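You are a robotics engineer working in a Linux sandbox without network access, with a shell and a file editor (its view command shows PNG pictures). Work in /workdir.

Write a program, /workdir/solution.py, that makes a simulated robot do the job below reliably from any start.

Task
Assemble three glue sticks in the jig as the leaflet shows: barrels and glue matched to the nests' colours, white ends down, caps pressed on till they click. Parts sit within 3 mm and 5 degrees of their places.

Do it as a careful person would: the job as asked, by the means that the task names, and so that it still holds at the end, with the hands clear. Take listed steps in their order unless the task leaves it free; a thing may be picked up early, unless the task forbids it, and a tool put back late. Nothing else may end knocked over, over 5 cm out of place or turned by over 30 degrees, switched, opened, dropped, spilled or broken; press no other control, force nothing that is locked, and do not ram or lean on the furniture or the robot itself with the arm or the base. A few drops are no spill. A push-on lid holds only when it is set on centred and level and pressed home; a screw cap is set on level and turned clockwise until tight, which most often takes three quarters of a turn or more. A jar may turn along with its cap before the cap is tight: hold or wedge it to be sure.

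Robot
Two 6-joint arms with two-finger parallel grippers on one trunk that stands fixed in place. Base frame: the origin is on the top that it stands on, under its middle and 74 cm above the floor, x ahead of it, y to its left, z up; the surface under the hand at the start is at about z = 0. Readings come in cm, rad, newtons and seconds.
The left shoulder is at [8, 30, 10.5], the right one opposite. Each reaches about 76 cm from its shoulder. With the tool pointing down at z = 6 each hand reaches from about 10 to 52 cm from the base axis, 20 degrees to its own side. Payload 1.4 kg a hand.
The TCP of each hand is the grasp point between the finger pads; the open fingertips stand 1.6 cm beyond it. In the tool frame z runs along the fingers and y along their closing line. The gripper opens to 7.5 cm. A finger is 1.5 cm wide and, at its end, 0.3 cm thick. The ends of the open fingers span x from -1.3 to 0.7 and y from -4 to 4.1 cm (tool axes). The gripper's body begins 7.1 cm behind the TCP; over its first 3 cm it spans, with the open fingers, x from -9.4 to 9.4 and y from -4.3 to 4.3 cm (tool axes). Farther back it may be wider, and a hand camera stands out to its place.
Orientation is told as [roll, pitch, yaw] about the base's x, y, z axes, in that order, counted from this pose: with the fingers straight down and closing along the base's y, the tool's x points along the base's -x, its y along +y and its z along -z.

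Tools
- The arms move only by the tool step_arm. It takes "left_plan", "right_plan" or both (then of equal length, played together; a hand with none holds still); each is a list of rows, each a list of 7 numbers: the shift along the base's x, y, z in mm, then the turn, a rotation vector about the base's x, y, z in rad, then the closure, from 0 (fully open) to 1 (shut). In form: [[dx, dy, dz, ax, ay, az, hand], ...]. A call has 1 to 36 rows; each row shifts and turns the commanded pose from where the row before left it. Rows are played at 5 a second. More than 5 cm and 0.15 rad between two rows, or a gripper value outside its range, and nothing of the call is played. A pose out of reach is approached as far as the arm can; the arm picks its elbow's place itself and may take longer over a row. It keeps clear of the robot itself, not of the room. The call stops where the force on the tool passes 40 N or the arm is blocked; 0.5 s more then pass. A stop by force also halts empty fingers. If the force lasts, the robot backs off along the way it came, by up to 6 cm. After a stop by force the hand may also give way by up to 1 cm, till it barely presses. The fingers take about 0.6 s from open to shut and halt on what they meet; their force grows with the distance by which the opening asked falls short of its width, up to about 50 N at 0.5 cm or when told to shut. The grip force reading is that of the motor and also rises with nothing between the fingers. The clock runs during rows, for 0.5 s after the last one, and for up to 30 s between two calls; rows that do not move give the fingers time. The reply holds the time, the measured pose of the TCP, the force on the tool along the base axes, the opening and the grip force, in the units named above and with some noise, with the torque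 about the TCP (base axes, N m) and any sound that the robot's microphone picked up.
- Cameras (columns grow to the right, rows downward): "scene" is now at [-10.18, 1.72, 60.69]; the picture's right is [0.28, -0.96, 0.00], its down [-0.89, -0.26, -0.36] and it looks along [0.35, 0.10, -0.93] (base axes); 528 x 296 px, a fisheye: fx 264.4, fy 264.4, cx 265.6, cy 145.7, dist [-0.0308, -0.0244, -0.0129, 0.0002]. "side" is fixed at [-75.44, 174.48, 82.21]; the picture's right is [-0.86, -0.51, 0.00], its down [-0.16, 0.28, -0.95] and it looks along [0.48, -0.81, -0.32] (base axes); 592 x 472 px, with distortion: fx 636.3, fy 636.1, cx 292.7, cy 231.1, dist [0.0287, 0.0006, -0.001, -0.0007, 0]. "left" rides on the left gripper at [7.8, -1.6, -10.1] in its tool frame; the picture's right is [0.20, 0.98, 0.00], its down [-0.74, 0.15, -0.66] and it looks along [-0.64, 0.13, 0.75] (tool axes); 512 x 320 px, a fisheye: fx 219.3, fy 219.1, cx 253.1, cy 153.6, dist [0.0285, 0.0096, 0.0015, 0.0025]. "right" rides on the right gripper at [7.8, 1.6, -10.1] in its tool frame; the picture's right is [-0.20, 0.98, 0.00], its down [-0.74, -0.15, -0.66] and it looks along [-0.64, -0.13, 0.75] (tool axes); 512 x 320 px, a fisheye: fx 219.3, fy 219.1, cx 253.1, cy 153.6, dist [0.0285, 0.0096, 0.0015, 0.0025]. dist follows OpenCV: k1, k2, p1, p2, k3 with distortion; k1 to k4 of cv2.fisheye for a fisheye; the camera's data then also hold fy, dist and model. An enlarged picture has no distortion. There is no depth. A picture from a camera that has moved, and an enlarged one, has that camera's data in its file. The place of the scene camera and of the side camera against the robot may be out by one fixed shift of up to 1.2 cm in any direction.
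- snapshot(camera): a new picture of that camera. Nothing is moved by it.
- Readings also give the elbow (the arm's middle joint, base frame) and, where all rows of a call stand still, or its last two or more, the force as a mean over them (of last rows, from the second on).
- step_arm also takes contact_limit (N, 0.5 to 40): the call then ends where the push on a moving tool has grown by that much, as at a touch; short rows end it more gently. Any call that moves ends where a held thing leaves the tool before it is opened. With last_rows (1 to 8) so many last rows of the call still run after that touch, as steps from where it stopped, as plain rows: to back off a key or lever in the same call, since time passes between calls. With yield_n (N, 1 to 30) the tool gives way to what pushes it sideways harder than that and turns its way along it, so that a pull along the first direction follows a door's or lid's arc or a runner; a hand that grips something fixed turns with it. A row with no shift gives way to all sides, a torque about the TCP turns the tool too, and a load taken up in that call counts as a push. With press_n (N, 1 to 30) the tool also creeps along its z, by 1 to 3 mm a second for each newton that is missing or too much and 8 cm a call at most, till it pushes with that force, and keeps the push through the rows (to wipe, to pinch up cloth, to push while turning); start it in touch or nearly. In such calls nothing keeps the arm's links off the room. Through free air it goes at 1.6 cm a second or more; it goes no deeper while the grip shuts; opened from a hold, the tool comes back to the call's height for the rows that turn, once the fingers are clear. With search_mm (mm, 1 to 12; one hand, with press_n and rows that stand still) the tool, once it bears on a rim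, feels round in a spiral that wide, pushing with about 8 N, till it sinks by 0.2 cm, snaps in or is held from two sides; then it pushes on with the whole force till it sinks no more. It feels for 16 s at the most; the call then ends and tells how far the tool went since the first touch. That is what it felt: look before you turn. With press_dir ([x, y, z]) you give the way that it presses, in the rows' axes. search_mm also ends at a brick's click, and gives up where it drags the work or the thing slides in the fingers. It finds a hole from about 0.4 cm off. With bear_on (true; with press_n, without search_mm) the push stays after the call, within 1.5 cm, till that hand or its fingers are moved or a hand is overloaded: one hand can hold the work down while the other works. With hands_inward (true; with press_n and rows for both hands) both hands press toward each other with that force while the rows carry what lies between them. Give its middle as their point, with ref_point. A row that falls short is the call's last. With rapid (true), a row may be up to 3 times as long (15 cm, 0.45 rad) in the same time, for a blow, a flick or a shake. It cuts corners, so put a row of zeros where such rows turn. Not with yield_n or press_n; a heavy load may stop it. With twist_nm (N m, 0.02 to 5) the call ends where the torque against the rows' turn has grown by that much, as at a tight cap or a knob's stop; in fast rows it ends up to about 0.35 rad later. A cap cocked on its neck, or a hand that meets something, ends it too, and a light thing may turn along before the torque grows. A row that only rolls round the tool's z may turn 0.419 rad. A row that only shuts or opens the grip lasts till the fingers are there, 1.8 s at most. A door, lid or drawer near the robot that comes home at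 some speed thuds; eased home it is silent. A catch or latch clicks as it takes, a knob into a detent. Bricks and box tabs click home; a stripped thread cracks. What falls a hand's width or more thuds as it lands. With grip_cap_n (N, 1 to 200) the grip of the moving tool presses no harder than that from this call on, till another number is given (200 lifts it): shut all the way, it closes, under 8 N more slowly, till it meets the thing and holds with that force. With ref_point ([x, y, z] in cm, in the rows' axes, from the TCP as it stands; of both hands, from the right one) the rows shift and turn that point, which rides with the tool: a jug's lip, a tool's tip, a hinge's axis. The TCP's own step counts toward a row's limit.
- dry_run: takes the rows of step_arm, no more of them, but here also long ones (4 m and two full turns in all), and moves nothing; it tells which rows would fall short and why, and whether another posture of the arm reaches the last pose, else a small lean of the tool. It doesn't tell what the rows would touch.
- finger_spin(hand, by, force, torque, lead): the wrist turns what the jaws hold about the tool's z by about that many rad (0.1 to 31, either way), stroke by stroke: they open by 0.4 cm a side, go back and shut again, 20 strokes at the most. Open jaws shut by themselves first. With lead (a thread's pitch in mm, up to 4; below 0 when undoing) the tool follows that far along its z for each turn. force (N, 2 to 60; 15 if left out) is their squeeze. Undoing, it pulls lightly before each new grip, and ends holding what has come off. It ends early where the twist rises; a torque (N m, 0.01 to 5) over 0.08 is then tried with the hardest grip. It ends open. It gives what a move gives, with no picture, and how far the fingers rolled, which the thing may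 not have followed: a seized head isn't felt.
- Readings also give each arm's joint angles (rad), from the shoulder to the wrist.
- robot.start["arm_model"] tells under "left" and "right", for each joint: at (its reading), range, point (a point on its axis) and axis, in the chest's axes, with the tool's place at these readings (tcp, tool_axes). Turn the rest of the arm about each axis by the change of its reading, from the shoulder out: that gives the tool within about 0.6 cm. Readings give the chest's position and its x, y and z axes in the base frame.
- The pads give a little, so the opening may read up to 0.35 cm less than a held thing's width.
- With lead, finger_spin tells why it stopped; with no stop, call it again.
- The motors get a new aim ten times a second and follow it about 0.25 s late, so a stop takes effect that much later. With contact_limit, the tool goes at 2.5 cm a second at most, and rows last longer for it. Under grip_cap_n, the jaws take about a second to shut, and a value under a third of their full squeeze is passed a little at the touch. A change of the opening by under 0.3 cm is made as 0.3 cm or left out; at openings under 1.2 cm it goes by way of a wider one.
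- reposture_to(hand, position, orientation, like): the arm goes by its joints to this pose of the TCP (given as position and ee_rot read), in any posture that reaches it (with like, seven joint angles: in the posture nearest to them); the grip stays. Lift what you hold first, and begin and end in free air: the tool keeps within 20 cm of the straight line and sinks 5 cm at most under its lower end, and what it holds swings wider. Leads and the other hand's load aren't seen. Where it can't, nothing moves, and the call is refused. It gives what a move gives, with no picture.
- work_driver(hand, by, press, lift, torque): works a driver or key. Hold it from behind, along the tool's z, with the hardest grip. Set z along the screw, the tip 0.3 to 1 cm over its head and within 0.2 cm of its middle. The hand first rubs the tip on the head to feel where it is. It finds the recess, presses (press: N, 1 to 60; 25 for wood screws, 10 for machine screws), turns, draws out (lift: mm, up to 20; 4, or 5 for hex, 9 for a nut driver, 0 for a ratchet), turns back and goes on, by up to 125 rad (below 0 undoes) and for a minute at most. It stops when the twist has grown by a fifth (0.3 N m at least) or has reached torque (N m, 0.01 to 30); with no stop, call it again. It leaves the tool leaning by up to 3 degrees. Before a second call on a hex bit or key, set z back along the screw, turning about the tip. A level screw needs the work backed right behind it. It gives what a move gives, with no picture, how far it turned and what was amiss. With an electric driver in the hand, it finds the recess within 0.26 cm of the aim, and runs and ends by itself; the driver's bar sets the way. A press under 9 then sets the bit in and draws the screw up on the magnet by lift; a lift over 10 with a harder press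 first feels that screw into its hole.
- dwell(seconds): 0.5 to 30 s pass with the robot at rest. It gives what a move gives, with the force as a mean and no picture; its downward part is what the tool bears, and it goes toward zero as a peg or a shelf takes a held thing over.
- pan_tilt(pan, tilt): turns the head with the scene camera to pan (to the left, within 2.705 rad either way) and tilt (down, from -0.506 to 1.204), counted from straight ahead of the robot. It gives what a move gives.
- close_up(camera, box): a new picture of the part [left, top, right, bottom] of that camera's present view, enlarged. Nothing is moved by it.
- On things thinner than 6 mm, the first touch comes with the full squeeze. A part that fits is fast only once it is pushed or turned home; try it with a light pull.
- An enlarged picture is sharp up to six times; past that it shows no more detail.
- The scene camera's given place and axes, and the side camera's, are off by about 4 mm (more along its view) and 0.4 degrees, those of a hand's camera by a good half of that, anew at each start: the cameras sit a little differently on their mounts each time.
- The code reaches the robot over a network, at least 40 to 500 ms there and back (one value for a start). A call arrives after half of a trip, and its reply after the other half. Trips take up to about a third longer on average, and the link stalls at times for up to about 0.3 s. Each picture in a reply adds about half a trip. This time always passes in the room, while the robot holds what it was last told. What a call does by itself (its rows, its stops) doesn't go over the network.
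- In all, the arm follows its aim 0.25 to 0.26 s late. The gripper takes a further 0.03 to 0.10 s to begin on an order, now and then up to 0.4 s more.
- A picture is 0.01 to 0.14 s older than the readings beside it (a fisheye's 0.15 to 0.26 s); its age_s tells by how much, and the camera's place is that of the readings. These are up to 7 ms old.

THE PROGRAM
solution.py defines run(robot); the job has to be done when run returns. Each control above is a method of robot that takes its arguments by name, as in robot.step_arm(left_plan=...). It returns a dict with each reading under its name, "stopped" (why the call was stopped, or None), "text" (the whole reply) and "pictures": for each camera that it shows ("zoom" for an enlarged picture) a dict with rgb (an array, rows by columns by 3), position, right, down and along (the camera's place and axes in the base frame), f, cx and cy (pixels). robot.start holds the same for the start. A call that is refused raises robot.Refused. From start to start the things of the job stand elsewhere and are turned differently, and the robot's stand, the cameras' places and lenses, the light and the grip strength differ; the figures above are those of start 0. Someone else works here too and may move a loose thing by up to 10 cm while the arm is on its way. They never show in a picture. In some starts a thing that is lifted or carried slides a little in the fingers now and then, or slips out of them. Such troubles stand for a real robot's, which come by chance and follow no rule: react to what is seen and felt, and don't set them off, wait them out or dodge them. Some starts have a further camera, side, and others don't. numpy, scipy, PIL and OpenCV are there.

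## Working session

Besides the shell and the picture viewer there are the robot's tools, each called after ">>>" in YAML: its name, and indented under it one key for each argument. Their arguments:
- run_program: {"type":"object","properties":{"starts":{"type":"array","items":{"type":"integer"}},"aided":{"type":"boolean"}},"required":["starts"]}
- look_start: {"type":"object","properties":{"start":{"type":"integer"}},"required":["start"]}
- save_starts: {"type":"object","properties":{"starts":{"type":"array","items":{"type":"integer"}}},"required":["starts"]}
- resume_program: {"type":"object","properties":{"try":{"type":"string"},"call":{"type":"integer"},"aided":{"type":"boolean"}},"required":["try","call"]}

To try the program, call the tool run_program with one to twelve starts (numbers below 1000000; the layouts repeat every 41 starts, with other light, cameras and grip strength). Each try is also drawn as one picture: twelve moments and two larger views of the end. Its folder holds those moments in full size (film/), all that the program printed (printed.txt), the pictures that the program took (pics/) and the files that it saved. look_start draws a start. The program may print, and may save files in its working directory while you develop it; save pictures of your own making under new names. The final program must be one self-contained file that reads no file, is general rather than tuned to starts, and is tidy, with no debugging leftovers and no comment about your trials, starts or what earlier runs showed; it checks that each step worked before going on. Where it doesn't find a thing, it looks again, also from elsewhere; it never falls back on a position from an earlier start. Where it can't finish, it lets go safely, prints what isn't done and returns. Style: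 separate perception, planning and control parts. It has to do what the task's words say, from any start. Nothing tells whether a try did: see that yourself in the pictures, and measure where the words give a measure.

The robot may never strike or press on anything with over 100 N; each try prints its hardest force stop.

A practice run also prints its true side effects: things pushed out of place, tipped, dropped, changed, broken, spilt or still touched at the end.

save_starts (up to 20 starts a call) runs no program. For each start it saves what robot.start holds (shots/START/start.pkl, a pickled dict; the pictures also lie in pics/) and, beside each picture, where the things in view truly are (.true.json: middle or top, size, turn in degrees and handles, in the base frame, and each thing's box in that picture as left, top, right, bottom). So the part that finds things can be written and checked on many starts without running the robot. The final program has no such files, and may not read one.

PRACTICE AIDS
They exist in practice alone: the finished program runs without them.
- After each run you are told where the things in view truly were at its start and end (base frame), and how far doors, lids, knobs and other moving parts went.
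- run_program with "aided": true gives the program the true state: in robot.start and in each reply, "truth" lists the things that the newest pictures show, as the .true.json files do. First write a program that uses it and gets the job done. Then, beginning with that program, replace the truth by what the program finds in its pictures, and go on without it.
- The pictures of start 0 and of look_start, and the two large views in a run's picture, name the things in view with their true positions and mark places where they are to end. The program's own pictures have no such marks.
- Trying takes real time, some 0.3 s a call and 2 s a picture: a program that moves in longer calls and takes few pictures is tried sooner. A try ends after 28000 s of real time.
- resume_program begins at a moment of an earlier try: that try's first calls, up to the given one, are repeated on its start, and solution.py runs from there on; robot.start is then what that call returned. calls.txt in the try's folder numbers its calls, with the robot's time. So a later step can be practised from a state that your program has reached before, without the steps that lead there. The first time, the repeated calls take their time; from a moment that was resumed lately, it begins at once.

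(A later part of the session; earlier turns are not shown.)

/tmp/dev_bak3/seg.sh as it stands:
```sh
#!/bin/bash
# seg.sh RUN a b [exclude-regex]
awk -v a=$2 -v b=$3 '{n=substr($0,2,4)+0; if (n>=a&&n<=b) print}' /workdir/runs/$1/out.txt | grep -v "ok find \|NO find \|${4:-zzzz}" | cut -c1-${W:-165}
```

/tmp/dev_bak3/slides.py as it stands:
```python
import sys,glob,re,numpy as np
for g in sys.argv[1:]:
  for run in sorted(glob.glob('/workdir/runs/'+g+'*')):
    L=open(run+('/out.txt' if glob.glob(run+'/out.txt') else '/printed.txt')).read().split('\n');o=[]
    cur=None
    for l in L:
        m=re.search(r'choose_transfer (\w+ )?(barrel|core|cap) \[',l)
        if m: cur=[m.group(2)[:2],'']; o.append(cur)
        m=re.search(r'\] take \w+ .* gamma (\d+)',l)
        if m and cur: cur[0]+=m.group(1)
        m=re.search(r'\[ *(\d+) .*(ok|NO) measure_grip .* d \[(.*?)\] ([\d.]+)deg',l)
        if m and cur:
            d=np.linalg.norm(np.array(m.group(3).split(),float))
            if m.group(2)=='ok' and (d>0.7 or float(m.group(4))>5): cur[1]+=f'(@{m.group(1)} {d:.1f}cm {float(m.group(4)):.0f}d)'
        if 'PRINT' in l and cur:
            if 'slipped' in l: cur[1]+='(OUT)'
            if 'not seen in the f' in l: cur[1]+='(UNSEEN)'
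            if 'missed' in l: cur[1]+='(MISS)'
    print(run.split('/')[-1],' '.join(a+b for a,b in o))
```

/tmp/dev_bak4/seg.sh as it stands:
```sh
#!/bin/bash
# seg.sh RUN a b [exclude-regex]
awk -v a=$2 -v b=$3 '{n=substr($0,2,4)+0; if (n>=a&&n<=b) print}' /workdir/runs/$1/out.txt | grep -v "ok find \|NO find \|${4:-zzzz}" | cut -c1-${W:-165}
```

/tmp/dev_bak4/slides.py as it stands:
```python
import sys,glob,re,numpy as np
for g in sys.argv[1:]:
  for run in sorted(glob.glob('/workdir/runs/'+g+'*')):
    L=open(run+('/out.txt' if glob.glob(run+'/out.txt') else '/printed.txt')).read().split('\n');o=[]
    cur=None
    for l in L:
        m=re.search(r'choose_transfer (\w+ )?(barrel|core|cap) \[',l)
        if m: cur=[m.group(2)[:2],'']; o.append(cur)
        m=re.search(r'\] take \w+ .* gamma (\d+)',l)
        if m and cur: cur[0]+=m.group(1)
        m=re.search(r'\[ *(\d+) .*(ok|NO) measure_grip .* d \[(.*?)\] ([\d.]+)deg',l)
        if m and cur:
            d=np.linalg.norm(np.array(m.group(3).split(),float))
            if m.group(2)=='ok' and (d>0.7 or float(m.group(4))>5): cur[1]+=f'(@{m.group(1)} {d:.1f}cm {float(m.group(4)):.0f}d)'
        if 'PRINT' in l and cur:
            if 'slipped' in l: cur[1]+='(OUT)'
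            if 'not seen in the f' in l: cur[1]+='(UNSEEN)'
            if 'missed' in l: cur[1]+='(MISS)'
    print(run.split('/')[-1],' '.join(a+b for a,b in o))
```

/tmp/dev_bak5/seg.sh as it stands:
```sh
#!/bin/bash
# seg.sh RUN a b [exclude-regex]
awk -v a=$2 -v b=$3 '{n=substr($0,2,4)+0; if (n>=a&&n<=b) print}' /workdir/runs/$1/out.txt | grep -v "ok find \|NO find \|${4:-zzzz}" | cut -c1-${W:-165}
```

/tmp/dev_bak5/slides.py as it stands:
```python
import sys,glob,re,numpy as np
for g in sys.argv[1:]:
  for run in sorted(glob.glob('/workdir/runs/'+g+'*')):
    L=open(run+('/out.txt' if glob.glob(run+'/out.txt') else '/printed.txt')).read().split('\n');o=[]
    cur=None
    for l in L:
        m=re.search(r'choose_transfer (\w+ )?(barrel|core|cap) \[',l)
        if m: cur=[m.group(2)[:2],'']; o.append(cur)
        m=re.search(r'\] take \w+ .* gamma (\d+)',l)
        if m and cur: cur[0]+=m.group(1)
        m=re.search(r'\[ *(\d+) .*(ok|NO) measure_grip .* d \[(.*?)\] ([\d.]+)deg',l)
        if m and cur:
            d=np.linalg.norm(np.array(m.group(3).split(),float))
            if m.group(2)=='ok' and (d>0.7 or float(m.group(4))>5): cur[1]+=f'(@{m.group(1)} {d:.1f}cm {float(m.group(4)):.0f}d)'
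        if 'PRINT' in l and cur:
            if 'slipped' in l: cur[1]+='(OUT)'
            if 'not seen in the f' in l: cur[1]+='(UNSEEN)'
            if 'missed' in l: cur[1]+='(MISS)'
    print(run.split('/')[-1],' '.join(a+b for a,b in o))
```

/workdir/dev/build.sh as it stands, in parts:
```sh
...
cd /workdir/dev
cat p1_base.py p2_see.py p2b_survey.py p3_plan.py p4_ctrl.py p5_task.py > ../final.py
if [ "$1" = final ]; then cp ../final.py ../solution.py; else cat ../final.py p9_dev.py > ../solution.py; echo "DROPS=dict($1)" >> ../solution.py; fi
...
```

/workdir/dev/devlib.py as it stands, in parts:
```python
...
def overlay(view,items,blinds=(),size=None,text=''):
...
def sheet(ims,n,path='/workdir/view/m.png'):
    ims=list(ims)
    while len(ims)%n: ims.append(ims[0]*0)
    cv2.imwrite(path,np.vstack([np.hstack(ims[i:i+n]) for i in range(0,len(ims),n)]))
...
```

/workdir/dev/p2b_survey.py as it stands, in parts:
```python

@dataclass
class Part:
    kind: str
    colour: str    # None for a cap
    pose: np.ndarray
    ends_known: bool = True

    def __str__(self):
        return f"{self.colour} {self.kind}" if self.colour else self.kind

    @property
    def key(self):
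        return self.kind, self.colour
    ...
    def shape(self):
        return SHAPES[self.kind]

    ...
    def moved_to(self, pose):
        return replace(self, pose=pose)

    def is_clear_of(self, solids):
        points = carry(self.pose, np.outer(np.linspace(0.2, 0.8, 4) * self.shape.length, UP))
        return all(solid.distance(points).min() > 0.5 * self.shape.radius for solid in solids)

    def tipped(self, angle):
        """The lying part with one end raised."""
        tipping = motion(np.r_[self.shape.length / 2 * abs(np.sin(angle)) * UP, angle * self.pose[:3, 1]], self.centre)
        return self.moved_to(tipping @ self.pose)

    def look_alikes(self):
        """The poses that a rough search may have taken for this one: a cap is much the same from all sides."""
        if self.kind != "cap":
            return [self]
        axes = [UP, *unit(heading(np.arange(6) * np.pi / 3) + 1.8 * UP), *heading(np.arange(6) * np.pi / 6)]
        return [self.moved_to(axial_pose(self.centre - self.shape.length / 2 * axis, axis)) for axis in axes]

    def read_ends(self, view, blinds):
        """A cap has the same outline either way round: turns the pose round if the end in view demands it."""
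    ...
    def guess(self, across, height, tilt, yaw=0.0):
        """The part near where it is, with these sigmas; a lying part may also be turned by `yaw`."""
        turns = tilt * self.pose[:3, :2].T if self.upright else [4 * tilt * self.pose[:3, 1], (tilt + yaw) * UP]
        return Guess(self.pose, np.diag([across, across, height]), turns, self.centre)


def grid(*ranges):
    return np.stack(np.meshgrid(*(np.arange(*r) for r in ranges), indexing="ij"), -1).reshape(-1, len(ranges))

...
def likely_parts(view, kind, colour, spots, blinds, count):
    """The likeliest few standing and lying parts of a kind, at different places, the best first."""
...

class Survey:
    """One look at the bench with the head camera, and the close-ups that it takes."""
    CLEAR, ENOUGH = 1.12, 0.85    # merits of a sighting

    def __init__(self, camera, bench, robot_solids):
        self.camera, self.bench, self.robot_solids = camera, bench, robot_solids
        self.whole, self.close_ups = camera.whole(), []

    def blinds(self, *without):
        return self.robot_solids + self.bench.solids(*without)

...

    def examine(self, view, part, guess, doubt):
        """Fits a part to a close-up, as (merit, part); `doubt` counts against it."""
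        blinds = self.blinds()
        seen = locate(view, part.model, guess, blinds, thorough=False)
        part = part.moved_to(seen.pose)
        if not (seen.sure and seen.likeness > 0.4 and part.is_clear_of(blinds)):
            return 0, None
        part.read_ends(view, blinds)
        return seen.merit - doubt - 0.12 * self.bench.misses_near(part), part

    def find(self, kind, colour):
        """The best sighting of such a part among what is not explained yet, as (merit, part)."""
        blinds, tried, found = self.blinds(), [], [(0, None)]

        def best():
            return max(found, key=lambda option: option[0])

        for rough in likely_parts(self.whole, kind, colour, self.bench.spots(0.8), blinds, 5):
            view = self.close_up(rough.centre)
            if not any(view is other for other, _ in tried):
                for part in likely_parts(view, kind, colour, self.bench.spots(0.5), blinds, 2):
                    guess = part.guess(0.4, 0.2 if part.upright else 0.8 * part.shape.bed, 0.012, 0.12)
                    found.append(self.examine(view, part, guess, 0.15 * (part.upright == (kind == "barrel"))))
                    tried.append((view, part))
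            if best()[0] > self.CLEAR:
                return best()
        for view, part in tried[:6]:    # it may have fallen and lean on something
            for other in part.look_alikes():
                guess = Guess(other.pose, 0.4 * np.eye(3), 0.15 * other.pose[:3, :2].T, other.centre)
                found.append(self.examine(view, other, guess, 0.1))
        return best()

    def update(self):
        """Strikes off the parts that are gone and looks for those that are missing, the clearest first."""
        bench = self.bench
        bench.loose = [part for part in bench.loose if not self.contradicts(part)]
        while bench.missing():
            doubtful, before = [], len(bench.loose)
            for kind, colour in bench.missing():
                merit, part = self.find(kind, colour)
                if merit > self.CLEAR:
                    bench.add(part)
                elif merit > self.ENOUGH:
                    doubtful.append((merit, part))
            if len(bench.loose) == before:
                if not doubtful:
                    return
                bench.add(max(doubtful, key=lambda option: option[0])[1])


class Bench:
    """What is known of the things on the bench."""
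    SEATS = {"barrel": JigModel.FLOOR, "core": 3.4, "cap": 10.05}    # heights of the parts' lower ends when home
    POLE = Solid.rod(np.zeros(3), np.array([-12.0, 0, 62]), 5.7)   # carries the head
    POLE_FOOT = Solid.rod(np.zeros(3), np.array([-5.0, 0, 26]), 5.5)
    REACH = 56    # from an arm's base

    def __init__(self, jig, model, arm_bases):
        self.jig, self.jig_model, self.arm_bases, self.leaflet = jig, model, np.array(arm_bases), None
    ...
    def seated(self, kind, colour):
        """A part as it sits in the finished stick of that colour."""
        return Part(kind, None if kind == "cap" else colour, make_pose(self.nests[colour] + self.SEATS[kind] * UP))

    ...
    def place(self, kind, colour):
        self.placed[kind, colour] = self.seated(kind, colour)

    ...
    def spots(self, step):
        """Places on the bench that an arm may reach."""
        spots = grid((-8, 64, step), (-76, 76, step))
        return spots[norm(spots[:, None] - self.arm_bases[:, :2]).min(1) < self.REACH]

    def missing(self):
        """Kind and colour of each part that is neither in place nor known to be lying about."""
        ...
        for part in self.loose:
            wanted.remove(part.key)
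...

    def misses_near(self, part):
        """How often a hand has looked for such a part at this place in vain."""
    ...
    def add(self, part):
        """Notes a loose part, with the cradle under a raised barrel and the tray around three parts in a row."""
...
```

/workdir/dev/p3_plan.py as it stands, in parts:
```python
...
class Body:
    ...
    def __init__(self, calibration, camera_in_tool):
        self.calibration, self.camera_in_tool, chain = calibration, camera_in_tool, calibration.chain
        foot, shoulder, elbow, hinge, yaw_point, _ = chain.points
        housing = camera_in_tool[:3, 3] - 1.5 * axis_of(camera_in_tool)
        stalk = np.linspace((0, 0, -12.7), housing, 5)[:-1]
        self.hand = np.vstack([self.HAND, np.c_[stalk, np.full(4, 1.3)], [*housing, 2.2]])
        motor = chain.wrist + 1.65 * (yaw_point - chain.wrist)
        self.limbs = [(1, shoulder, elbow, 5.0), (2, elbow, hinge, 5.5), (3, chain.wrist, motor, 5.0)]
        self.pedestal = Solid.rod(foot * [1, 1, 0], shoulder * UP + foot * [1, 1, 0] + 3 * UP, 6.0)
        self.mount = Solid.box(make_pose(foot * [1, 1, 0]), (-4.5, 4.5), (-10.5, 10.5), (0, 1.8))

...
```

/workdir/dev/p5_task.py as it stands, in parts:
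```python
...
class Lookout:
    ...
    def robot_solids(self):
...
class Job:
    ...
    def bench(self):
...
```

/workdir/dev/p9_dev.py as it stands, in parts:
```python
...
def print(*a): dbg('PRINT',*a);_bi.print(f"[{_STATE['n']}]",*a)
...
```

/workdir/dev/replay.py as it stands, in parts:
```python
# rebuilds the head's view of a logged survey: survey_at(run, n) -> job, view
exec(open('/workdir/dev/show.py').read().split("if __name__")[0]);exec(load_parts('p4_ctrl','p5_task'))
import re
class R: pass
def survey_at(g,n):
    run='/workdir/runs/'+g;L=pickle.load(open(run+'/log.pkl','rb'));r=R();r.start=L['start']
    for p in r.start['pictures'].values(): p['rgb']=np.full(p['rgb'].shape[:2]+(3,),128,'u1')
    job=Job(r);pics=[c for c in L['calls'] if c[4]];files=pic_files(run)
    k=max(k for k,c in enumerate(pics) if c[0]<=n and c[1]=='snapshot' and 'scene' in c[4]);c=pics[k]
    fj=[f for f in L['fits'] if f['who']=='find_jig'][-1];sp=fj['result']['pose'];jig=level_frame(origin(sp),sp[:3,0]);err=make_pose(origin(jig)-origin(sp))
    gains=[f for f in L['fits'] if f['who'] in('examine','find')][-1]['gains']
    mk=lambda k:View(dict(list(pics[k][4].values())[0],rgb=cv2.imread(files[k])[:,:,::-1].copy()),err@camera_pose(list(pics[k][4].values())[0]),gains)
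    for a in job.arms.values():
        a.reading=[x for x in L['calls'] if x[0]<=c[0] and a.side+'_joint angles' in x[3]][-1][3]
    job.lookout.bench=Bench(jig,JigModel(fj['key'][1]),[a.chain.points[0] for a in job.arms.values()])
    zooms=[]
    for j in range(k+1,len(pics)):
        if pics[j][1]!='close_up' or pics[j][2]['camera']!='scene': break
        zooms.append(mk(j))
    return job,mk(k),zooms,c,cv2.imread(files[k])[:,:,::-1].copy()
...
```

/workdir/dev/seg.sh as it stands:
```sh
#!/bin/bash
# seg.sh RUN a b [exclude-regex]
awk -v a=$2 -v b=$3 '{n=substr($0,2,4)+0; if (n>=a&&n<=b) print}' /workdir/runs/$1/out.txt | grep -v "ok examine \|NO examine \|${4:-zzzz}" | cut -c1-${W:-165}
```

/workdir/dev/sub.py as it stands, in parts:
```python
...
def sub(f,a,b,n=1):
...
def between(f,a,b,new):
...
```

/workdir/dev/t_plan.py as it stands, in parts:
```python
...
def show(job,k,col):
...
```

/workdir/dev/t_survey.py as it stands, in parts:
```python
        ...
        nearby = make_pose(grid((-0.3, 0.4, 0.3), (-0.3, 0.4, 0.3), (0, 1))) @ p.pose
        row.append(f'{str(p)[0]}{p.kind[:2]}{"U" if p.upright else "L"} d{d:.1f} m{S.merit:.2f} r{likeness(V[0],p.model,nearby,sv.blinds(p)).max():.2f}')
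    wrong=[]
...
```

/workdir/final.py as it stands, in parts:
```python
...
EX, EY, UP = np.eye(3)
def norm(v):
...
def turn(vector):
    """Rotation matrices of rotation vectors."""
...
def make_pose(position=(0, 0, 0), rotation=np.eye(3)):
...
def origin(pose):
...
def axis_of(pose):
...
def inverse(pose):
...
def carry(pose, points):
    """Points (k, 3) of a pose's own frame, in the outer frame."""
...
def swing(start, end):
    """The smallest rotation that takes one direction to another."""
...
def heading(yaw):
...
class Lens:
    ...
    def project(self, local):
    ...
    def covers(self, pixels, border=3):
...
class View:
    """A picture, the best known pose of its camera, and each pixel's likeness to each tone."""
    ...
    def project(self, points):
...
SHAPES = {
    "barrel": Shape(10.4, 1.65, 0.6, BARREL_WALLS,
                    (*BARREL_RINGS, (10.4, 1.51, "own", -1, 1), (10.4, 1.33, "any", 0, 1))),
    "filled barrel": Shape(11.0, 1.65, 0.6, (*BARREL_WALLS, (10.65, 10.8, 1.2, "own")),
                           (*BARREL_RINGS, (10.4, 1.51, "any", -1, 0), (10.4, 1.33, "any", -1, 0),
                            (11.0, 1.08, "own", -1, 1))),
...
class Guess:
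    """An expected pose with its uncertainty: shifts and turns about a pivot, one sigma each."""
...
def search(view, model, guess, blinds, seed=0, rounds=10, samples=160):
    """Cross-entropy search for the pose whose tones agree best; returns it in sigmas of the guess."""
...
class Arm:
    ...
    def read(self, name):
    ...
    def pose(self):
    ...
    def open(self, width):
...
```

View /workdir/view/m.png

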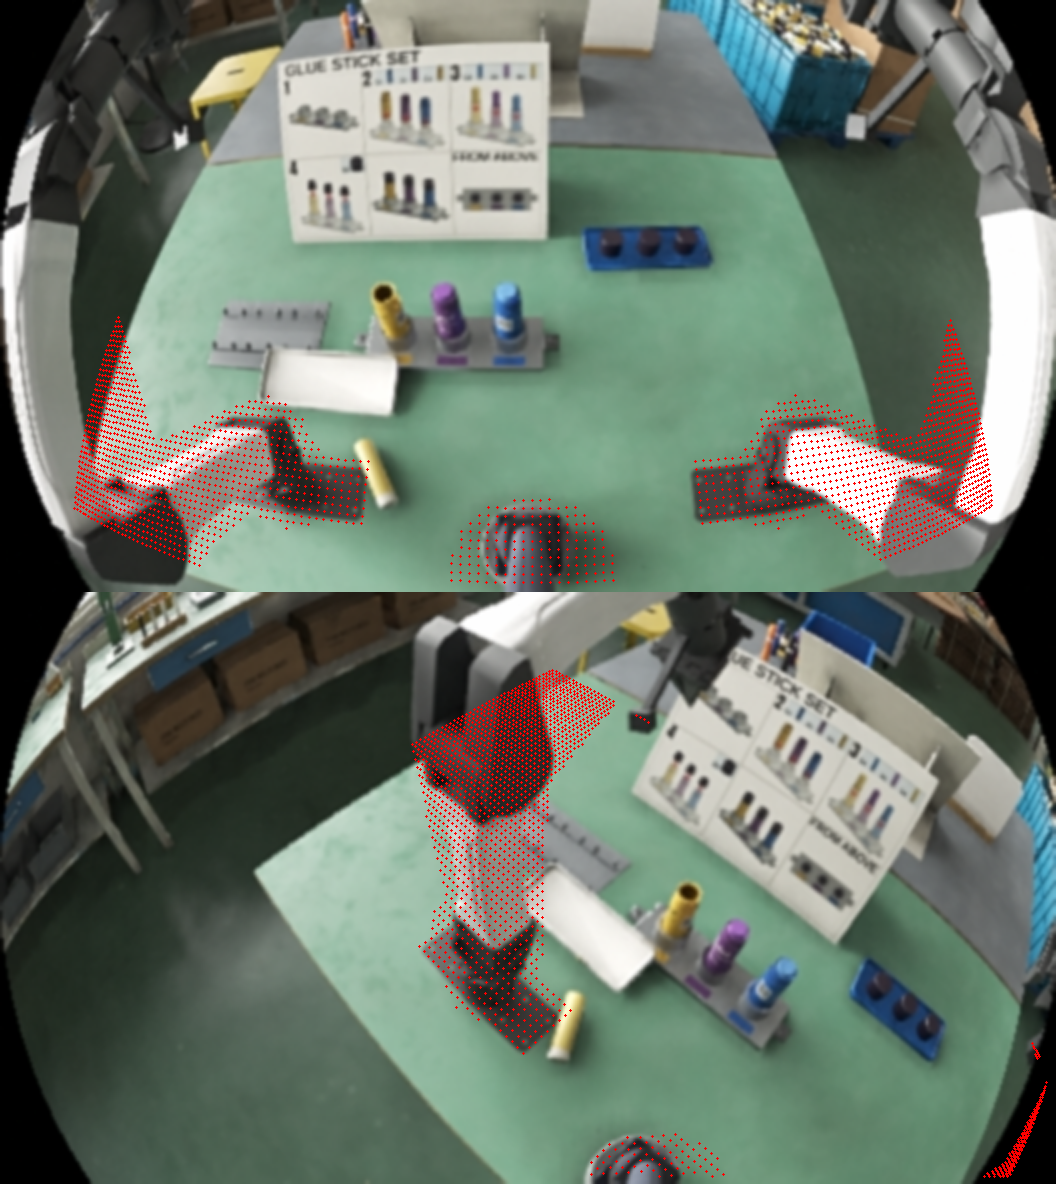

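```bash
cd /workdir; cat > dev/t_replay.py <<'EOF'
# python3 dev/t_replay.py RUN:n:kind:colour ...
exec(open('/workdir/dev/replay.py').read().split("if __name__")[0].replace("exec(open('/workdir/dev/show.py').read().split(\"","") if 0 else open('/workdir/dev/replay.py').read().rsplit("if __name__",1)[0])
class Cam:
    def __init__(s,v,z,raw): s.v,s.z,s.raw=v,z,raw
    def whole(s): return s.v
    def close_up(s,pose,pts,m):
        p=np.array(pts[0]);z=[v for v in s.z if v.lens.covers(v.project(p),90)]
        if z: return min(z,key=lambda v:norm(v.project(p)-264))
        v=s.v;f=1100.;loc=carry(inverse(v.pose),[p])[0];R=swing(UP,loc);g=np.stack(np.meshgrid(np.arange(528),np.arange(528)),-1)
        px=v.lens.project(np.concatenate([(g-264)/f,np.ones((528,528,1))],-1)@R.T);im=cv2.remap(s.raw,px.astype('f4'),None,cv2.INTER_CUBIC);print('   (synthetic zoom)')
        return View(dict(rgb=im,f=f,cx=264,cy=264),v.pose@make_pose(rotation=R),s.gains)
_loc=locate;ims=[]
def locate(v,m,g,b=(),thorough=True):
    S=_loc(v,m,g,b,thorough);c=origin(S.pose)+m.shape.length/2*axis_of(S.pose)
    if os.environ.get('V'): print(f'   fit {c} axis {axis_of(S.pose)} like {S.likeness:.2f} sup {S.support:.2f} n {S.count}')
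    if S.sure: ims.append(overlay(v,[(m,S.pose,(0,0,255))],b,330,f'{S.merit:.2f}'))
    return S
for a in sys.argv[1:]:
    g,n,kind,colour=a.split(':');job,v,z,c,raw=survey_at(g,int(n));cam=Cam(v,z,raw);cam.gains=np.ones(3)
    L=pickle.load(open('/workdir/runs/'+g+'/log.pkl','rb'));cam.gains=[f for f in L['fits'] if f['who'] in('examine','find')][-1]['gains']
    sv=Survey(cam,job.bench,job.lookout.robot_solids());T=[t for t in c[3].get('truth',[]) if t['name'].endswith(kind) and t['name'].startswith(colour)]
    print(a,[(t['centre'],t['tilt'],t.get('yaw')) for t in T])
    print('  rough',[p.centre for p in likely_parts(v,kind,colour or None,job.bench.spots(.8),sv.blinds(),5)])
    m,p=sv.find(kind,colour or None);print('  ->',round(m,2),p and (p.centre,axis_of(p.pose)))
if ims: sheet(ims[:12],4)
EOF
V=1 python3 dev/t_replay.py 023_start129:489:core:yellow 023_start129:498:core:yellow 023_start123:664:core:purple 2>&1 | cut -c1-200
```

```text
023_start129:489:core:yellow [([8.6, 18.4, 1.2], 90, -61.0)]
  rough [array([53.6, 24. ,  1.5]), array([57.6, 24.8,  1.5]), array([32. , 21.6,  1.5]), array([ 8.8, 18.4,  1.5]), array([32.8, 19.2,  1.5]), array([52.8, 23.2,  4.7]), array([ 6.4, 16.8,  4.7]), ar
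   (synthetic zoom)
   fit [53.56 23.48  1.47] axis [ 0.96  0.24 -0.11] like 0.58 sup 0.24 n 43
   fit [57.16 24.51  1.52] axis [-0.96 -0.28  0.06] like 0.55 sup 0.24 n 43
   fit [53.86 23.54  4.66] axis [ 0. -0. -1.] like 0.49 sup 0.15 n 27
   fit [50.68 22.33  4.72] axis [ 0. -0.  1.] like 0.46 sup 0.12 n 21
   fit [31.68 21.24  1.49] axis [ 1.   -0.08 -0.02] like 0.59 sup 0.33 n 47
   fit [32.45 19.04  1.47] axis [ 0.79  0.61 -0.04] like 0.58 sup 0.50 n 52
   fit [30.51 18.61  4.49] axis [-0.   -0.01  1.  ] like 0.56 sup 0.43 n 46
   fit [24.75 16.89  4.78] axis [ 0. -0.  1.] like 0.37 sup 0.29 n 52
   fit [ 8.28 18.6   1.55] axis [ 0.88  0.48 -0.02] like 0.83 sup 0.87 n 137
   fit [ 6.45 17.36  4.69] axis [0. 0. 1.] like 0.46 sup 0.28 n 49
   fit [23.47 16.97  1.49] axis [ 0.71 -0.71  0.  ] like 0.43 sup 0.03 n 4
   fit [ 9.   18.54  4.68] axis [-0.    0.02 -1.  ] like 0.40 sup 0.23 n 41
   fit [53.56 23.52  1.5 ] axis [ 0.97  0.22 -0.12] like 0.58 sup 0.29 n 52
   fit [57.11 24.48  1.56] axis [-0.96 -0.27  0.07] like 0.56 sup 0.25 n 44
   fit [53.88 23.4   4.5 ] axis [-0.07  0.03 -1.  ] like 0.46 sup 0.20 n 36
   fit [50.53 22.24  4.54] axis [0.13 0.01 0.99] like 0.45 sup 0.12 n 22
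   fit [31.61 21.13  1.39] axis [ 1.   -0.06  0.04] like 0.55 sup 0.38 n 52
   fit [32.21 18.95  1.25] axis [0.82 0.57 0.08] like 0.58 sup 0.46 n 41
  -> 0 None
023_start129:498:core:yellow [([8.6, 18.4, 1.2], 90, -61.0)]
  rough [array([ 6.4, 17.6,  4.7]), array([56.8, 23.2,  1.5]), array([32. , 20.8,  1.5]), array([53.6, 23.2,  4.7]), array([32. , 17.6,  1.5]), array([51.2, 22.4,  4.7]), array([54.4, 22.4,  1.5]), ar
   fit [ 6.34 17.42  4.63] axis [ 0.   -0.01  1.  ] like 0.72 sup 0.42 n 74
   fit [ 7.89 18.34  1.5 ] axis [ 0.88  0.48 -0.03] like 0.85 sup 0.88 n 140
   fit [25.35 15.52  1.51] axis [ 0.72 -0.7   0.  ] like 0.50 sup 0.20 n 25
   fit [24.45 16.98  4.65] axis [-0. -0.  1.] like 0.44 sup 0.28 n 49
   (synthetic zoom)
   fit [53.   23.6   1.52] axis [ 1.   -0.06  0.03] like 0.58 sup 0.17 n 31
   fit [31.73 20.48  1.48] axis [ 0.99 -0.14  0.02] like 0.62 sup 0.41 n 53
   fit [53.26 22.88  4.6 ] axis [ 0.  0. -1.] like 0.53 sup 0.17 n 30
   fit [49.33 21.77  4.63] axis [-0. -0.  1.] like 0.48 sup 0.18 n 32
   fit [31.89 17.83  1.5 ] axis [0.85 0.52 0.02] like 0.62 sup 0.38 n 41
   fit [31.51 20.03  1.47] axis [ 0.99 -0.15  0.  ] like 0.58 sup 0.34 n 41
   fit [23.59 16.53  4.63] axis [-0. -0.  1.] like 0.43 sup 0.29 n 52
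   fit [31.56 18.08  4.57] axis [-0.  0.  1.] like 0.39 sup 0.33 n 40
   fit [ 6.52 17.46  4.33] axis [0.21 0.07 0.97] like 0.83 sup 0.37 n 66
   fit [ 7.87 18.32  1.55] axis [ 0.88  0.48 -0.03] like 0.85 sup 0.89 n 142
   fit [25.36 15.51  1.56] axis [ 0.71 -0.7   0.02] like 0.50 sup 0.20 n 25
   fit [24.49 16.86  4.62] axis [0.03 0.09 1.  ] like 0.48 sup 0.34 n 57
   fit [53.   23.59  1.52] axis [ 1.   -0.05  0.04] like 0.57 sup 0.19 n 33
   fit [31.76 20.49  1.44] axis [ 0.99 -0.15  0.02] like 0.62 sup 0.40 n 52
  -> 0 None
023_start123:664:core:purple [([16.8, -36.2, 2.1], 103, 37.0)]
  rough [array([32. ,  1.6,  1.5]), array([33.6, -0. ,  4.7]), array([32.8, -0.8,  1.5]), array([24. ,  0.8,  1.5]), array([ 18.4, -36. ,   1.5]), array([31.2,  0.8,  4.7]), array([35.2, -0. ,  1.5])]
   fit [32.02  1.89  1.51] axis [ 0.85 -0.52  0.05] like 0.62 sup 0.36 n 54
   fit [32.28 -1.3   1.5 ] axis [ 0.83  0.56 -0.01] like 0.62 sup 0.34 n 51
   fit [30.22 -0.11  4.5 ] axis [-0.   -0.01  1.  ] like 0.48 sup 0.41 n 41
   fit [33.33  0.8   4.59] axis [-0.  0. -1.] like 0.39 sup 0.20 n 32
   (synthetic zoom)
   fit [31.87  1.78  1.48] axis [ 0.94 -0.33 -0.01] like 0.54 sup 0.29 n 36
   fit [32.08 -1.09  1.52] axis [ 0.88  0.48 -0.01] like 0.57 sup 0.23 n 31
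   fit [30.2   0.47  4.56] axis [-0.    0.01  1.  ] like 0.70 sup 0.36 n 36
   fit [33.47  0.29  4.68] axis [ 0.   -0.01 -1.  ] like 0.45 sup 0.17 n 28
   (synthetic zoom)
   fit [ 17.94 -34.25   1.45] axis [-0.46 -0.89 -0.  ] like 0.49 sup 0.19 n 25
   fit [ 16.74 -36.94   1.26] axis [-0.42 -0.91 -0.02] like 0.70 sup 0.56 n 56
   fit [32.06  1.89  1.46] axis [ 0.85 -0.52  0.06] like 0.62 sup 0.37 n 55
   fit [32.27 -1.3   1.51] axis [ 0.83  0.56 -0.02] like 0.62 sup 0.33 n 49
   fit [31.38 -0.21  4.67] axis [-0.29  0.06  0.96] like 0.45 sup 0.43 n 61
   fit [33.61  0.71  4.36] axis [ 0.01  0.1  -0.99] like 0.42 sup 0.22 n 37
   fit [32.1   2.1   1.55] axis [ 0.9  -0.43 -0.06] like 0.58 sup 0.23 n 33
   fit [32.07 -0.99  1.58] axis [ 0.89  0.45 -0.04] like 0.56 sup 0.23 n 29
  -> 0.76 (array([ 16.74, -36.94,   1.26]), array([-0.42, -0.91, -0.02]))
```

```bash
cd /workdir; cp -r dev /tmp/dev_bak6; cat dev/sub.py; cat > /tmp/e.py <<'EOF'
exec(open('/workdir/dev/sub.py').read())
between('p2b_survey.py','    def examine(self, view, part, guess, doubt):','    def update(self):','''    def examine(self, view, part, guess, doubt):
        """Fits a part to a close-up; `doubt` counts against it."""
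        blinds = self.blinds()
        seen = locate(view, part.model, guess, blinds, thorough=False)
        part = part.moved_to(seen.pose)
        if not (seen.sure and seen.likeness > 0.4 and part.is_clear_of(blinds)):
            return Candidate(part, view, min(seen.merit / 2, 0.5))
        part.read_ends(view, blinds)
        return Candidate(part, view, seen.merit - doubt - 0.12 * self.bench.misses_near(part))

    def candidates(self, kind, colour):
        """Sightings of such a part among what is not explained yet: at rest on the bench, then leaning on something."""
        blinds, level = self.blinds(), []
        for rough in likely_parts(self.whole, kind, colour, self.bench.spots(0.8), blinds, 5):
            view = self.close_up(rough.centre)
            if not any(view is other.view for other in level):
                for part in likely_parts(view, kind, colour, self.bench.spots(0.5), blinds, 2):
                    guess = part.guess(0.4, 0.2 if part.upright else 0.8 * part.shape.bed, 0.012, 0.12)
                    level.append(self.examine(view, part, guess, 0.15 * (part.upright == (kind == "barrel"))))
                yield best_of(level)
        for rough in sorted(level, key=lambda candidate: -candidate.merit)[:5]:
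            yield best_of(self.examine(rough.view, part, part.leaning_guess(), 0.1) for part in rough.part.look_alikes())

    def find(self, kind, colour):
        best = best_of([])
        for candidate in self.candidates(kind, colour):
            best = best_of([best, candidate])
            if best.merit > self.CLEAR:
                break
        return best

''')
between('p2b_survey.py','            for kind, colour in bench.missing():\n                merit','class Bench:','''            for kind, colour in bench.missing():
                candidate = self.find(kind, colour)
                if candidate.merit > self.CLEAR:
                    bench.add(candidate.part)
                elif candidate.merit > self.ENOUGH:
                    doubtful.append(candidate)
            if len(bench.loose) == before:
                if not doubtful:
                    return
                bench.add(best_of(doubtful).part)


''')
sub('p2b_survey.py','class Survey:','''@dataclass
class Candidate:
    part: Part
    view: View
    merit: float


def best_of(candidates):
    return max(candidates, key=lambda candidate: candidate.merit, default=Candidate(None, None, 0))


class Survey:''')
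sub('p2b_survey.py','''        if self.kind != "cap":
            return [self]
        axes =''','''        if self.kind != "cap":
            return [self] if self.upright else [self, self.tipped(0.25), self.tipped(-0.25)]
        axes =''')
sub('p2b_survey.py','''        return Guess(self.pose, np.diag([across, across, height]), turns, self.centre)
''','''        return Guess(self.pose, np.diag([across, across, height]), turns, self.centre)

    def leaning_guess(self):
        return Guess(self.pose, 0.4 * np.eye(3), 0.15 * self.pose[:3, :2].T, self.centre)
''')
sub('p3_plan.py','(-4.5, 4.5), (-10.5, 10.5), (0, 1.8)','(-3.7, 3.7), (-10.1, 10.1), (0, 2.0)')
EOF
python3 /tmp/e.py; cat >> dev/replay.py <<'EOF'
EOF
python3 - <<'EOF'
s=open('/workdir/dev/t_replay.py').read()
s=s.replace("    sv=Survey(","""    b=job.bench
    for t in c[3].get('truth',[]):
        k=t['name'].split()[-1]
        if k in SHAPES:
            for col in b.nests:
                if norm(b.seated(k,col).centre-t['centre'])<1: b.place(k,col)
        if k=='leaflet': yaw=np.radians(t['yaw']+90);b.leaflet=make_pose(np.array([*t['centre'][:2],0])-9.65*heading(yaw),turn(yaw*UP))
    sv=Survey(""").replace("m,p=sv.find(kind,colour or None)","cc=sv.find(kind,colour or None);m,p=cc.merit,cc.part")
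open('/workdir/dev/t_replay.py','w').write(s)
EOF
V=1 python3 dev/t_replay.py 023_start129:489:core:yellow  023_start123:664:core:purple 2>&1 | cut -c1-200
```

```text
def _path(f): return '/workdir/dev/'+f+('' if f.endswith('.py') else '.py')
def sub(f,a,b,n=1):
    f=_path(f);s=open(f).read();assert s.count(a)>=1,('missing',f,a);assert n==0 or s.count(a)==n,('count',s.count(a),f,a);open(f,'w').write(s.replace(a,b))
def between(f,a,b,new):
    f=_path(f);s=open(f).read();i=s.index(a);j=s.index(b,i+1) if b else len(s);open(f,'w').write(s[:i]+new+s[j:])
023_start129:489:core:yellow [([8.6, 18.4, 1.2], 90, -61.0)]
  rough [array([53.6, 24. ,  1.5]), array([57.6, 24.8,  1.5]), array([ 8.8, 18.4,  1.5]), array([24.8, 16.8,  4.7]), array([52.8, 23.2,  4.7]), array([ 6.4, 16.8,  4.7]), array([30.4, 21.6,  1.5]), ar
   (synthetic zoom)
   fit [53.56 23.48  1.47] axis [ 0.96  0.24 -0.11] like 0.58 sup 0.24 n 43
   fit [57.16 24.51  1.52] axis [-0.96 -0.28  0.06] like 0.55 sup 0.24 n 43
   fit [53.86 23.54  4.66] axis [ 0. -0. -1.] like 0.49 sup 0.15 n 27
   fit [50.68 22.33  4.72] axis [ 0. -0.  1.] like 0.46 sup 0.12 n 21
   fit [ 8.29 18.61  1.52] axis [ 0.88  0.48 -0.02] like 0.83 sup 0.87 n 146
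   fit [ 6.45 17.36  4.69] axis [0. 0. 1.] like 0.46 sup 0.28 n 49
   fit [23.47 16.97  1.49] axis [ 0.71 -0.71  0.  ] like 0.43 sup 0.03 n 4
   fit [10.64 19.68  4.71] axis [ 0.  0. -1.] like 0.39 sup 0.16 n 26
  -> 1.14 (array([ 8.29, 18.61,  1.52]), array([ 0.88,  0.48, -0.02]))
023_start123:664:core:purple [([16.8, -36.2, 2.1], 103, 37.0)]
  rough [array([24. ,  0.8,  1.5]), array([ 18.4, -36. ,   1.5])]
   fit [24.43  0.59  1.51] axis [-0.53 -0.85 -0.02] like 0.43 sup 0.08 n 13
   (synthetic zoom)
   fit [ 17.94 -34.25   1.45] axis [-0.46 -0.89 -0.  ] like 0.49 sup 0.19 n 25
   fit [ 16.74 -36.94   1.26] axis [-0.42 -0.91 -0.02] like 0.70 sup 0.56 n 56
   fit [ 17.15 -36.27   1.15] axis [-0.26 -0.93 -0.27] like 0.73 sup 0.74 n 79
   fit [ 16.84 -35.88   1.85] axis [-0.26 -0.93 -0.27] like 0.72 sup 0.76 n 81
   fit [ 16.13 -36.96   2.06] axis [-0.53 -0.82  0.23] like 0.67 sup 0.63 n 59
   fit [ 17.34 -34.99   1.61] axis [-0.29 -0.94 -0.19] like 0.64 sup 0.28 n 35
   fit [ 17.28 -34.21   2.21] axis [-0.2  -0.93 -0.31] like 0.60 sup 0.24 n 31
   fit [ 17.28 -34.19   2.23] axis [-0.52 -0.83  0.19] like 0.55 sup 0.22 n 22
   fit [24.5   0.71  1.52] axis [-0.55 -0.84 -0.  ] like 0.41 sup 0.08 n 13
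   fit [24.47  0.88  2.61] axis [-0.48 -0.86 -0.19] like 0.35 sup 0.13 n 19
   fit [24.37  1.05  2.6 ] axis [-0.25 -0.86  0.45] like 0.43 sup 0.22 n 39
  -> 1.02 (array([ 16.84, -35.88,   1.85]), array([-0.26, -0.93, -0.27]))
```

```bash
cd /workdir; python3 dev/slides.py 022 | cut -c1-220 | head -30; grep -n "slipped\|Setback" runs/022_start*/out.txt | grep PRINT | cut -c1-170
```

```text
022_start100 ba64 ba65 ba64 co30 co30 co29 ca14 ca20 ca25
022_start101 ba110 ba60 ba105 ba70 ba65 co30 co30 co29 ca15 ca19 ca25
022_start103 ba74 ba65 ba65 ba45 ba50 co35 co30 co30 ca20 ca15 ca13
022_start104 ba69 ba ba70 ba64 co29 co40 co31 ca15 ca20 ca29
022_start107 ba99 ba70 ba64 ba100 ba65 co30 co30 co29 ca15 ca34 ca39
022_start108 ba64 ba66 ba64 co44 co29 co30 ca14 ca20 ca30
022_start109 ba(OUT) ba64 ba99 ba60 ba65 co30 co30 co32(@283 3.6cm 1d) ca14 ca20 ca29 ca ca ca ca ca ca
022_start110 ba65 ba65 ba64 co36 co25 co30(@254 4.0cm 0d) co75 ca14 ca15 ca15(@406 0.3cm 7d)
022_start112 ba62(@37 1.4cm 3d) ba65 ba64 co30 co30 co30 ca14 ca20 ca30
022_start114 ba110 ba70 ba ba110 ba64 ba70 co30 co30 co30 ca15 ca20 ca39
runs/022_start103/out.txt:93:[ 125   209] PRINT Setback: the left arm was stopped on its way: stopped in row 12 (left hand): the held thing left the tool; the commanded p
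runs/022_start104/out.txt:54:[  69   120] PRINT Setback: the fingers do not get hold of the purple barrel
runs/022_start109/out.txt:38:[  36    86] PRINT Setback: the blue barrel has slipped out of the fingers
runs/022_start109/out.txt:275:[ 479   611] PRINT Setback: the cap has not gone home
runs/022_start109/out.txt:286:[ 523   654] PRINT Setback: the cap has not snapped on
runs/022_start109/out.txt:297:[ 568   701] PRINT Setback: the cap has not snapped on
runs/022_start109/out.txt:308:[ 614   748] PRINT Setback: the cap has not snapped on
runs/022_start109/out.txt:319:[ 658   793] PRINT Setback: the cap has not snapped on
runs/022_start109/out.txt:330:[ 701   839] PRINT Setback: the cap has not snapped on
runs/022_start109/out.txt:341:[ 746   886] PRINT Setback: the cap has not snapped on
runs/022_start110/out.txt:163:[ 256   379] PRINT Setback: the right arm was stopped on its way: stopped in row 18 (right hand): the held thing left the tool; the commande
runs/022_start114/out.txt:70:[  98   187] PRINT Setback: the fingers do not get hold of the purple barrel
```

```bash
cd /workdir; W=200 dev/seg.sh 022_start110 238 262 ; W=200 dev/seg.sh 022_start109 272 300;  W=200 dev/seg.sh 022_start104 55 75
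```

```text
[ 240   349]   ok seen_in_seat core purple like 0.54 sup 0.90 n 45 d [-0.03  0.08 -0.04] 0.2deg centre [28.12 -5.33  7.73] tilt 0.2 true [28.0, -5.0, 7.8] 0
[ 241   353] place core purple
[ 242   353] survey leaflet [47.37 -3.63 -0.57] spots 23 yellow core [ 20.2 -30.2   4.7]; cap [ 40.9 -33.3   1.7]; cap [ 37.6 -38.3   1.7]; cap [ 34.3 -43.4   1.7]
[ 242   353] choose_transfer yellow core [ 20.22 -30.17   4.73] right cost 0.3 stage None
[ 245   360]   ok sight core yellow like 0.73 sup 0.75 n 131 d [-0.7   0.11 -0.15] 1.4deg centre [ 19.6  -29.99   4.57] tilt 1.5 true [20.0, -29.7, 4.8] 0
[ 246   361]     settle 1 calls, off mm [-1.16 -0.71 -0.07] 0.2deg
[ 247   361]   ok sight core yellow like 0.74 sup 0.75 n 131 d [-0.08 -0.03 -0.04] 0.5deg centre [ 19.55 -30.     4.53] tilt 1.9 true [20.0, -29.7, 4.8] 0
[ 249   365]     settle 1 calls, off mm [-0.31 -0.51 -0.74] 0.5deg
[ 252   370]   NO measure_grip core yellow like 0.27 sup 0.33 n 42 d [-0.43  0.14 -0.29] 1.8deg centre [ 19.29 -29.78   9.94] tilt 3.0 true [19.8, -29.8, 6.5] 0
[ 253   370]   NO measure_grip core yellow like 0.70 sup 0.41 n 68 d [-0.67  0.25 -3.11] 0.3deg centre [ 18.96 -29.57   7.12] tilt 2.3 true [19.8, -29.8, 6.5] 0
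[ 254   370]   ok measure_grip core yellow like 0.64 sup 0.71 n 117 d [-0.25 -0.24 -3.95] 0.1deg centre [ 19.37 -30.06   6.28] tilt 2.1 true [19.8, -29.8, 6.5] 0
[ 255   370]   ok measure_grip core yellow like 0.62 sup 0.68 n 112 d [ 0.01 -0.   -0.02] 0.2deg centre [ 19.39 -30.08   6.26] tilt 2.1 true [19.8, -29.8, 6.5] 0
[ 255   370] take right yellow core cost 0.3 w 2.29 gamma 30 in_tool [ 4.88 -0.21  8.59]
[ 256   379]    >> step_arm heard: thud | stopped in row 18 (right hand): the held thing left the tool; the commanded pose is now the measured one
[ 256   379] PRINT Setback: the right arm was stopped on its way: stopped in row 18 (right hand): the held thing left the tool; the commanded pose is now the measured one
[ 257   382]    >> step_arm heard: thud
[ 259   382]   NO seen_in_seat core yellow like 0.54 sup 0.48 n 25 d [ 0.   -0.    0.05] 0.1deg centre [27.94  2.1   7.85] tilt 0.1 true [33.2, 10.8, 1.2] 90
[ 259   382] check_seat core yellow
[ 262   382] survey leaflet [47.37 -3.63 -0.57] spots 22 cap [ 40.9 -33.3   1.7]; cap [ 37.6 -38.3   1.7]; cap [ 34.3 -43.4   1.7]; yellow core [33.1 10.4  1.3]
[ 262   382] choose_transfer yellow core [33.08 10.36  1.3 ] left cost 7.1 stage None
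[ 272   392]   ok sight core yellow like 0.95 sup 0.97 n 169 d [-0.19 -0.52  0.56] 0.7deg centre [ 14.92 -11.73   5.29] tilt 0.8 true [14.4, -11.4, 4.8] 0
[ 273   392]     settle 1 calls, off mm [-0.55  1.39 -3.71] 0.5deg
[ 274   392]   ok sight core yellow like 0.91 sup 0.97 n 169 d [ 0.09 -0.01  0.02] 0.1deg centre [ 15.02 -11.73   5.3 ] tilt 0.8 true [14.4, -11.4, 4.8] 0
[ 276   396]     settle 1 calls, off mm [0.56 0.19 0.5 ] 0.3deg
[ 279   401]   ok measure_grip core yellow like 0.40 sup 0.53 n 62 d [ 0.04 -0.01 -0.1 ] 2.4deg centre [ 15.09 -11.62  10.41] tilt 2.7 true [14.4, -11.2, 6.6] 1
[ 279   401] take left yellow core cost 0.1 w 2.26 gamma 32 in_tool [2.91 0.04 5.25]
[ 281   405]   NO measure_grip core yellow like 0.30 sup 0.31 n 37 d [ 0.02 -0.07 -0.26] 1.9deg centre [28.71 16.98 19.29] tilt 0.8 true [27.9, 16.8, 16.1] 4
[ 282   405]   NO measure_grip core yellow like 0.54 sup 0.44 n 76 d [-0.76  0.32 -2.38] 4.1deg centre [27.53 17.59 17.15] tilt 5.6 true [27.9, 16.8, 16.1] 3
[ 283   405]   ok measure_grip core yellow like 0.45 sup 0.69 n 111 d [ 0.18 -0.16 -3.61] 1.3deg centre [28.64 16.99 15.92] tilt 2.8 true [27.9, 16.8, 16.1] 3
[ 284   405]   ok measure_grip core yellow like 0.61 sup 0.68 n 99 d [ 0. -0. -0.] 0.0deg centre [28.64 16.99 15.92] tilt 2.9 true [27.9, 16.8, 16.1] 3
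[ 286   409]   ok measure_grip core yellow like 0.52 sup 0.70 n 110 d [-0.03 -0.02  0.03] 0.2deg centre [28.8  18.01 17.88] tilt 1.0 true [28.1, 17.8, 18.0] 1
[ 287   409]   ok measure_grip core yellow like 0.51 sup 0.70 n 114 d [-0.    0.01  0.01] 0.2deg centre [28.79 18.02 17.9 ] tilt 0.9 true [28.1, 17.8, 18.0] 1
[ 287   409]   ok find_mouth barrel yellow like 0.57 sup 0.88 n 130 d [-0.1   0.26  0.05] 0.1deg centre [28.61 17.85  6.45] tilt 0.1 true [28.0, 17.5, 6.4] 0
[ 291   414]     settle 4 calls, off mm [-0.01  0.01 -0.18] 0.2deg
[ 292   414]   ok measure_grip core yellow like 0.51 sup 0.68 n 111 d [ 0.02 -0.01 -0.03] 0.1deg centre [28.64 17.81 17.61] tilt 0.2 true [27.9, 17.6, 17.7] 0
[ 292   414]   ok find_mouth barrel yellow like 0.53 sup 0.85 n 126 d [-0.04 -0.01 -0.  ] 0.2deg centre [28.58 17.81  6.45] tilt 0.2 true [28.0, 17.5, 6.4] 0
[ 294   416]     settle 2 calls, off mm [-0.13  0.07  0.48] 0.2deg
[ 295   416]   ok measure_grip core yellow like 0.47 sup 0.69 n 112 d [ 0.01 -0.   -0.01] 0.1deg centre [28.6  17.79 16.59] tilt 0.1 true [27.9, 17.6, 16.7] 0
[ 295   416]   ok find_mouth barrel yellow like 0.61 sup 0.90 n 137 d [-0.    0.   -0.01] 0.2deg centre [28.6  17.78  6.44] tilt 0.2 true [28.0, 17.5, 6.4] 0
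[ 295   416] line_up off [-0.02  0.03  0.55] tilt 0.1 shift [-0.1   0.17  0.04] in_tool [ 4.72 -0.01  8.39]
[  56   100]   ok seen_in_seat barrel blue like 0.85 sup 0.93 n 127 d [-0.04  0.    0.01] 0.6deg centre [29.01  1.94  6.74] tilt 0.6 true [28.0, 2.5, 6.4] 0
[  57   104] place barrel blue
[  58   104] survey leaflet [45.09 16.94  4.59] spots 21 yellow barrel [29.8 32.1  2.6]; purple barrel [30.  45.3  2.3]; yellow core [ 21.7 -22.7   4.7]; purple core [ 18.7 -28.    4.7]; blue core [ 2
[  58   104] choose_transfer purple barrel [30.01 45.3   2.31] left cost 3.6 stage None
[  61   110]   ok sight barrel purple like 0.91 sup 0.87 n 199 d [-0.85  0.26  0.42] 1.2deg centre [29.16 45.57  2.62] tilt 91.4 true [28.9, 45.5, 2.6] 91
[  62   111]     settle 1 calls, off mm [-0.87 -0.66 -0.61] 0.3deg
[  63   111]   ok sight barrel purple like 0.91 sup 0.84 n 192 d [-0.09  0.    0.03] 0.1deg centre [29.07 45.57  2.65] tilt 91.5 true [28.9, 45.5, 2.6] 91
[  66   115]     settle 2 calls, off mm [0.06 0.22 0.17] 0.4deg
[  69   120] take raised the fingers do not get hold of the purple barrel
[  69   120] PRINT Setback: the fingers do not get hold of the purple barrel
[  73   126]   NO seen_in_seat barrel purple like 0.00 sup 0.07 n 14 d [-0.02  0.02 -0.13] 0.4deg centre [28.88  9.66  6.27] tilt 0.4 true [28.9, 45.5, 2.6] 91
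[  73   126] check_seat barrel purple
```

```bash
cd /workdir; cat runs/02[23]_*/out.txt | grep "ok measure_grip" | python3 -c "
import sys,re,collections,numpy as np
D=collections.defaultdict(list)
for l in sys.stdin:
    m=re.search(r'measure_grip (\w+) \w+ like (\S+) sup (\S+) n (\d+).*centre \[(.*?)\].*true \[(.*?)\]',l)
    if not m: continue
    c=np.array(m[5].split(),float);t=np.array(m[6].split(','),float);D[m[1]].append((float(m[2]),float(m[3]),np.linalg.norm(c-t)))
    if np.linalg.norm(c-t)>1.8: print(l[:170].rstrip())
for k,v in D.items():
    v=np.array(v);print(k,len(v),'sup pct',np.percentile(v[:,1],[1,5,25,50]).round(2),'like',np.percentile(v[:,0],[1,5,25,50]).round(2),'<0.6:',(v[:,1]<.6).sum())
"
```

```text
[ 279   401]   ok measure_grip core yellow like 0.40 sup 0.53 n 62 d [ 0.04 -0.01 -0.1 ] 2.4deg centre [ 15.09 -11.62  10.41] tilt 2.7 true [14.4, -11.2, 6.6] 1
[ 371   599]   ok measure_grip core blue like 0.70 sup 0.52 n 48 d [-0.28 -0.24  0.18] 1.8deg centre [16.44 -4.08  7.23] tilt 94.3 true [18.4, -2.7, 6.8] 77
[ 384   629]   ok measure_grip core blue like 0.65 sup 0.51 n 46 d [-0.07  0.06 -0.01] 0.9deg centre [16.24 -3.61  7.93] tilt 97.2 true [18.4, -2.2, 7.5] 75
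[ 415   724]   ok measure_grip core blue like 0.66 sup 0.54 n 45 d [-0.39 -0.2   0.12] 6.9deg centre [17.01 -3.93  6.76] tilt 108.3 true [18.9, -2.5, 6.8] 78
[ 416   724]   ok measure_grip core blue like 0.65 sup 0.53 n 44 d [ 0.06  0.04 -0.01] 1.8deg centre [17.12 -3.91  6.87] tilt 106.5 true [18.9, -2.5, 6.8] 78
barrel 365 sup pct [0.61 0.65 0.73 0.78] like [0.44 0.49 0.63 0.82] <0.6: 1
core 295 sup pct [0.53 0.64 0.74 0.8 ] like [0.45 0.57 0.75 0.84] <0.6: 5
cap 265 sup pct [0.72 0.77 0.84 0.89] like [0.56 0.65 0.78 0.86] <0.6: 0
```

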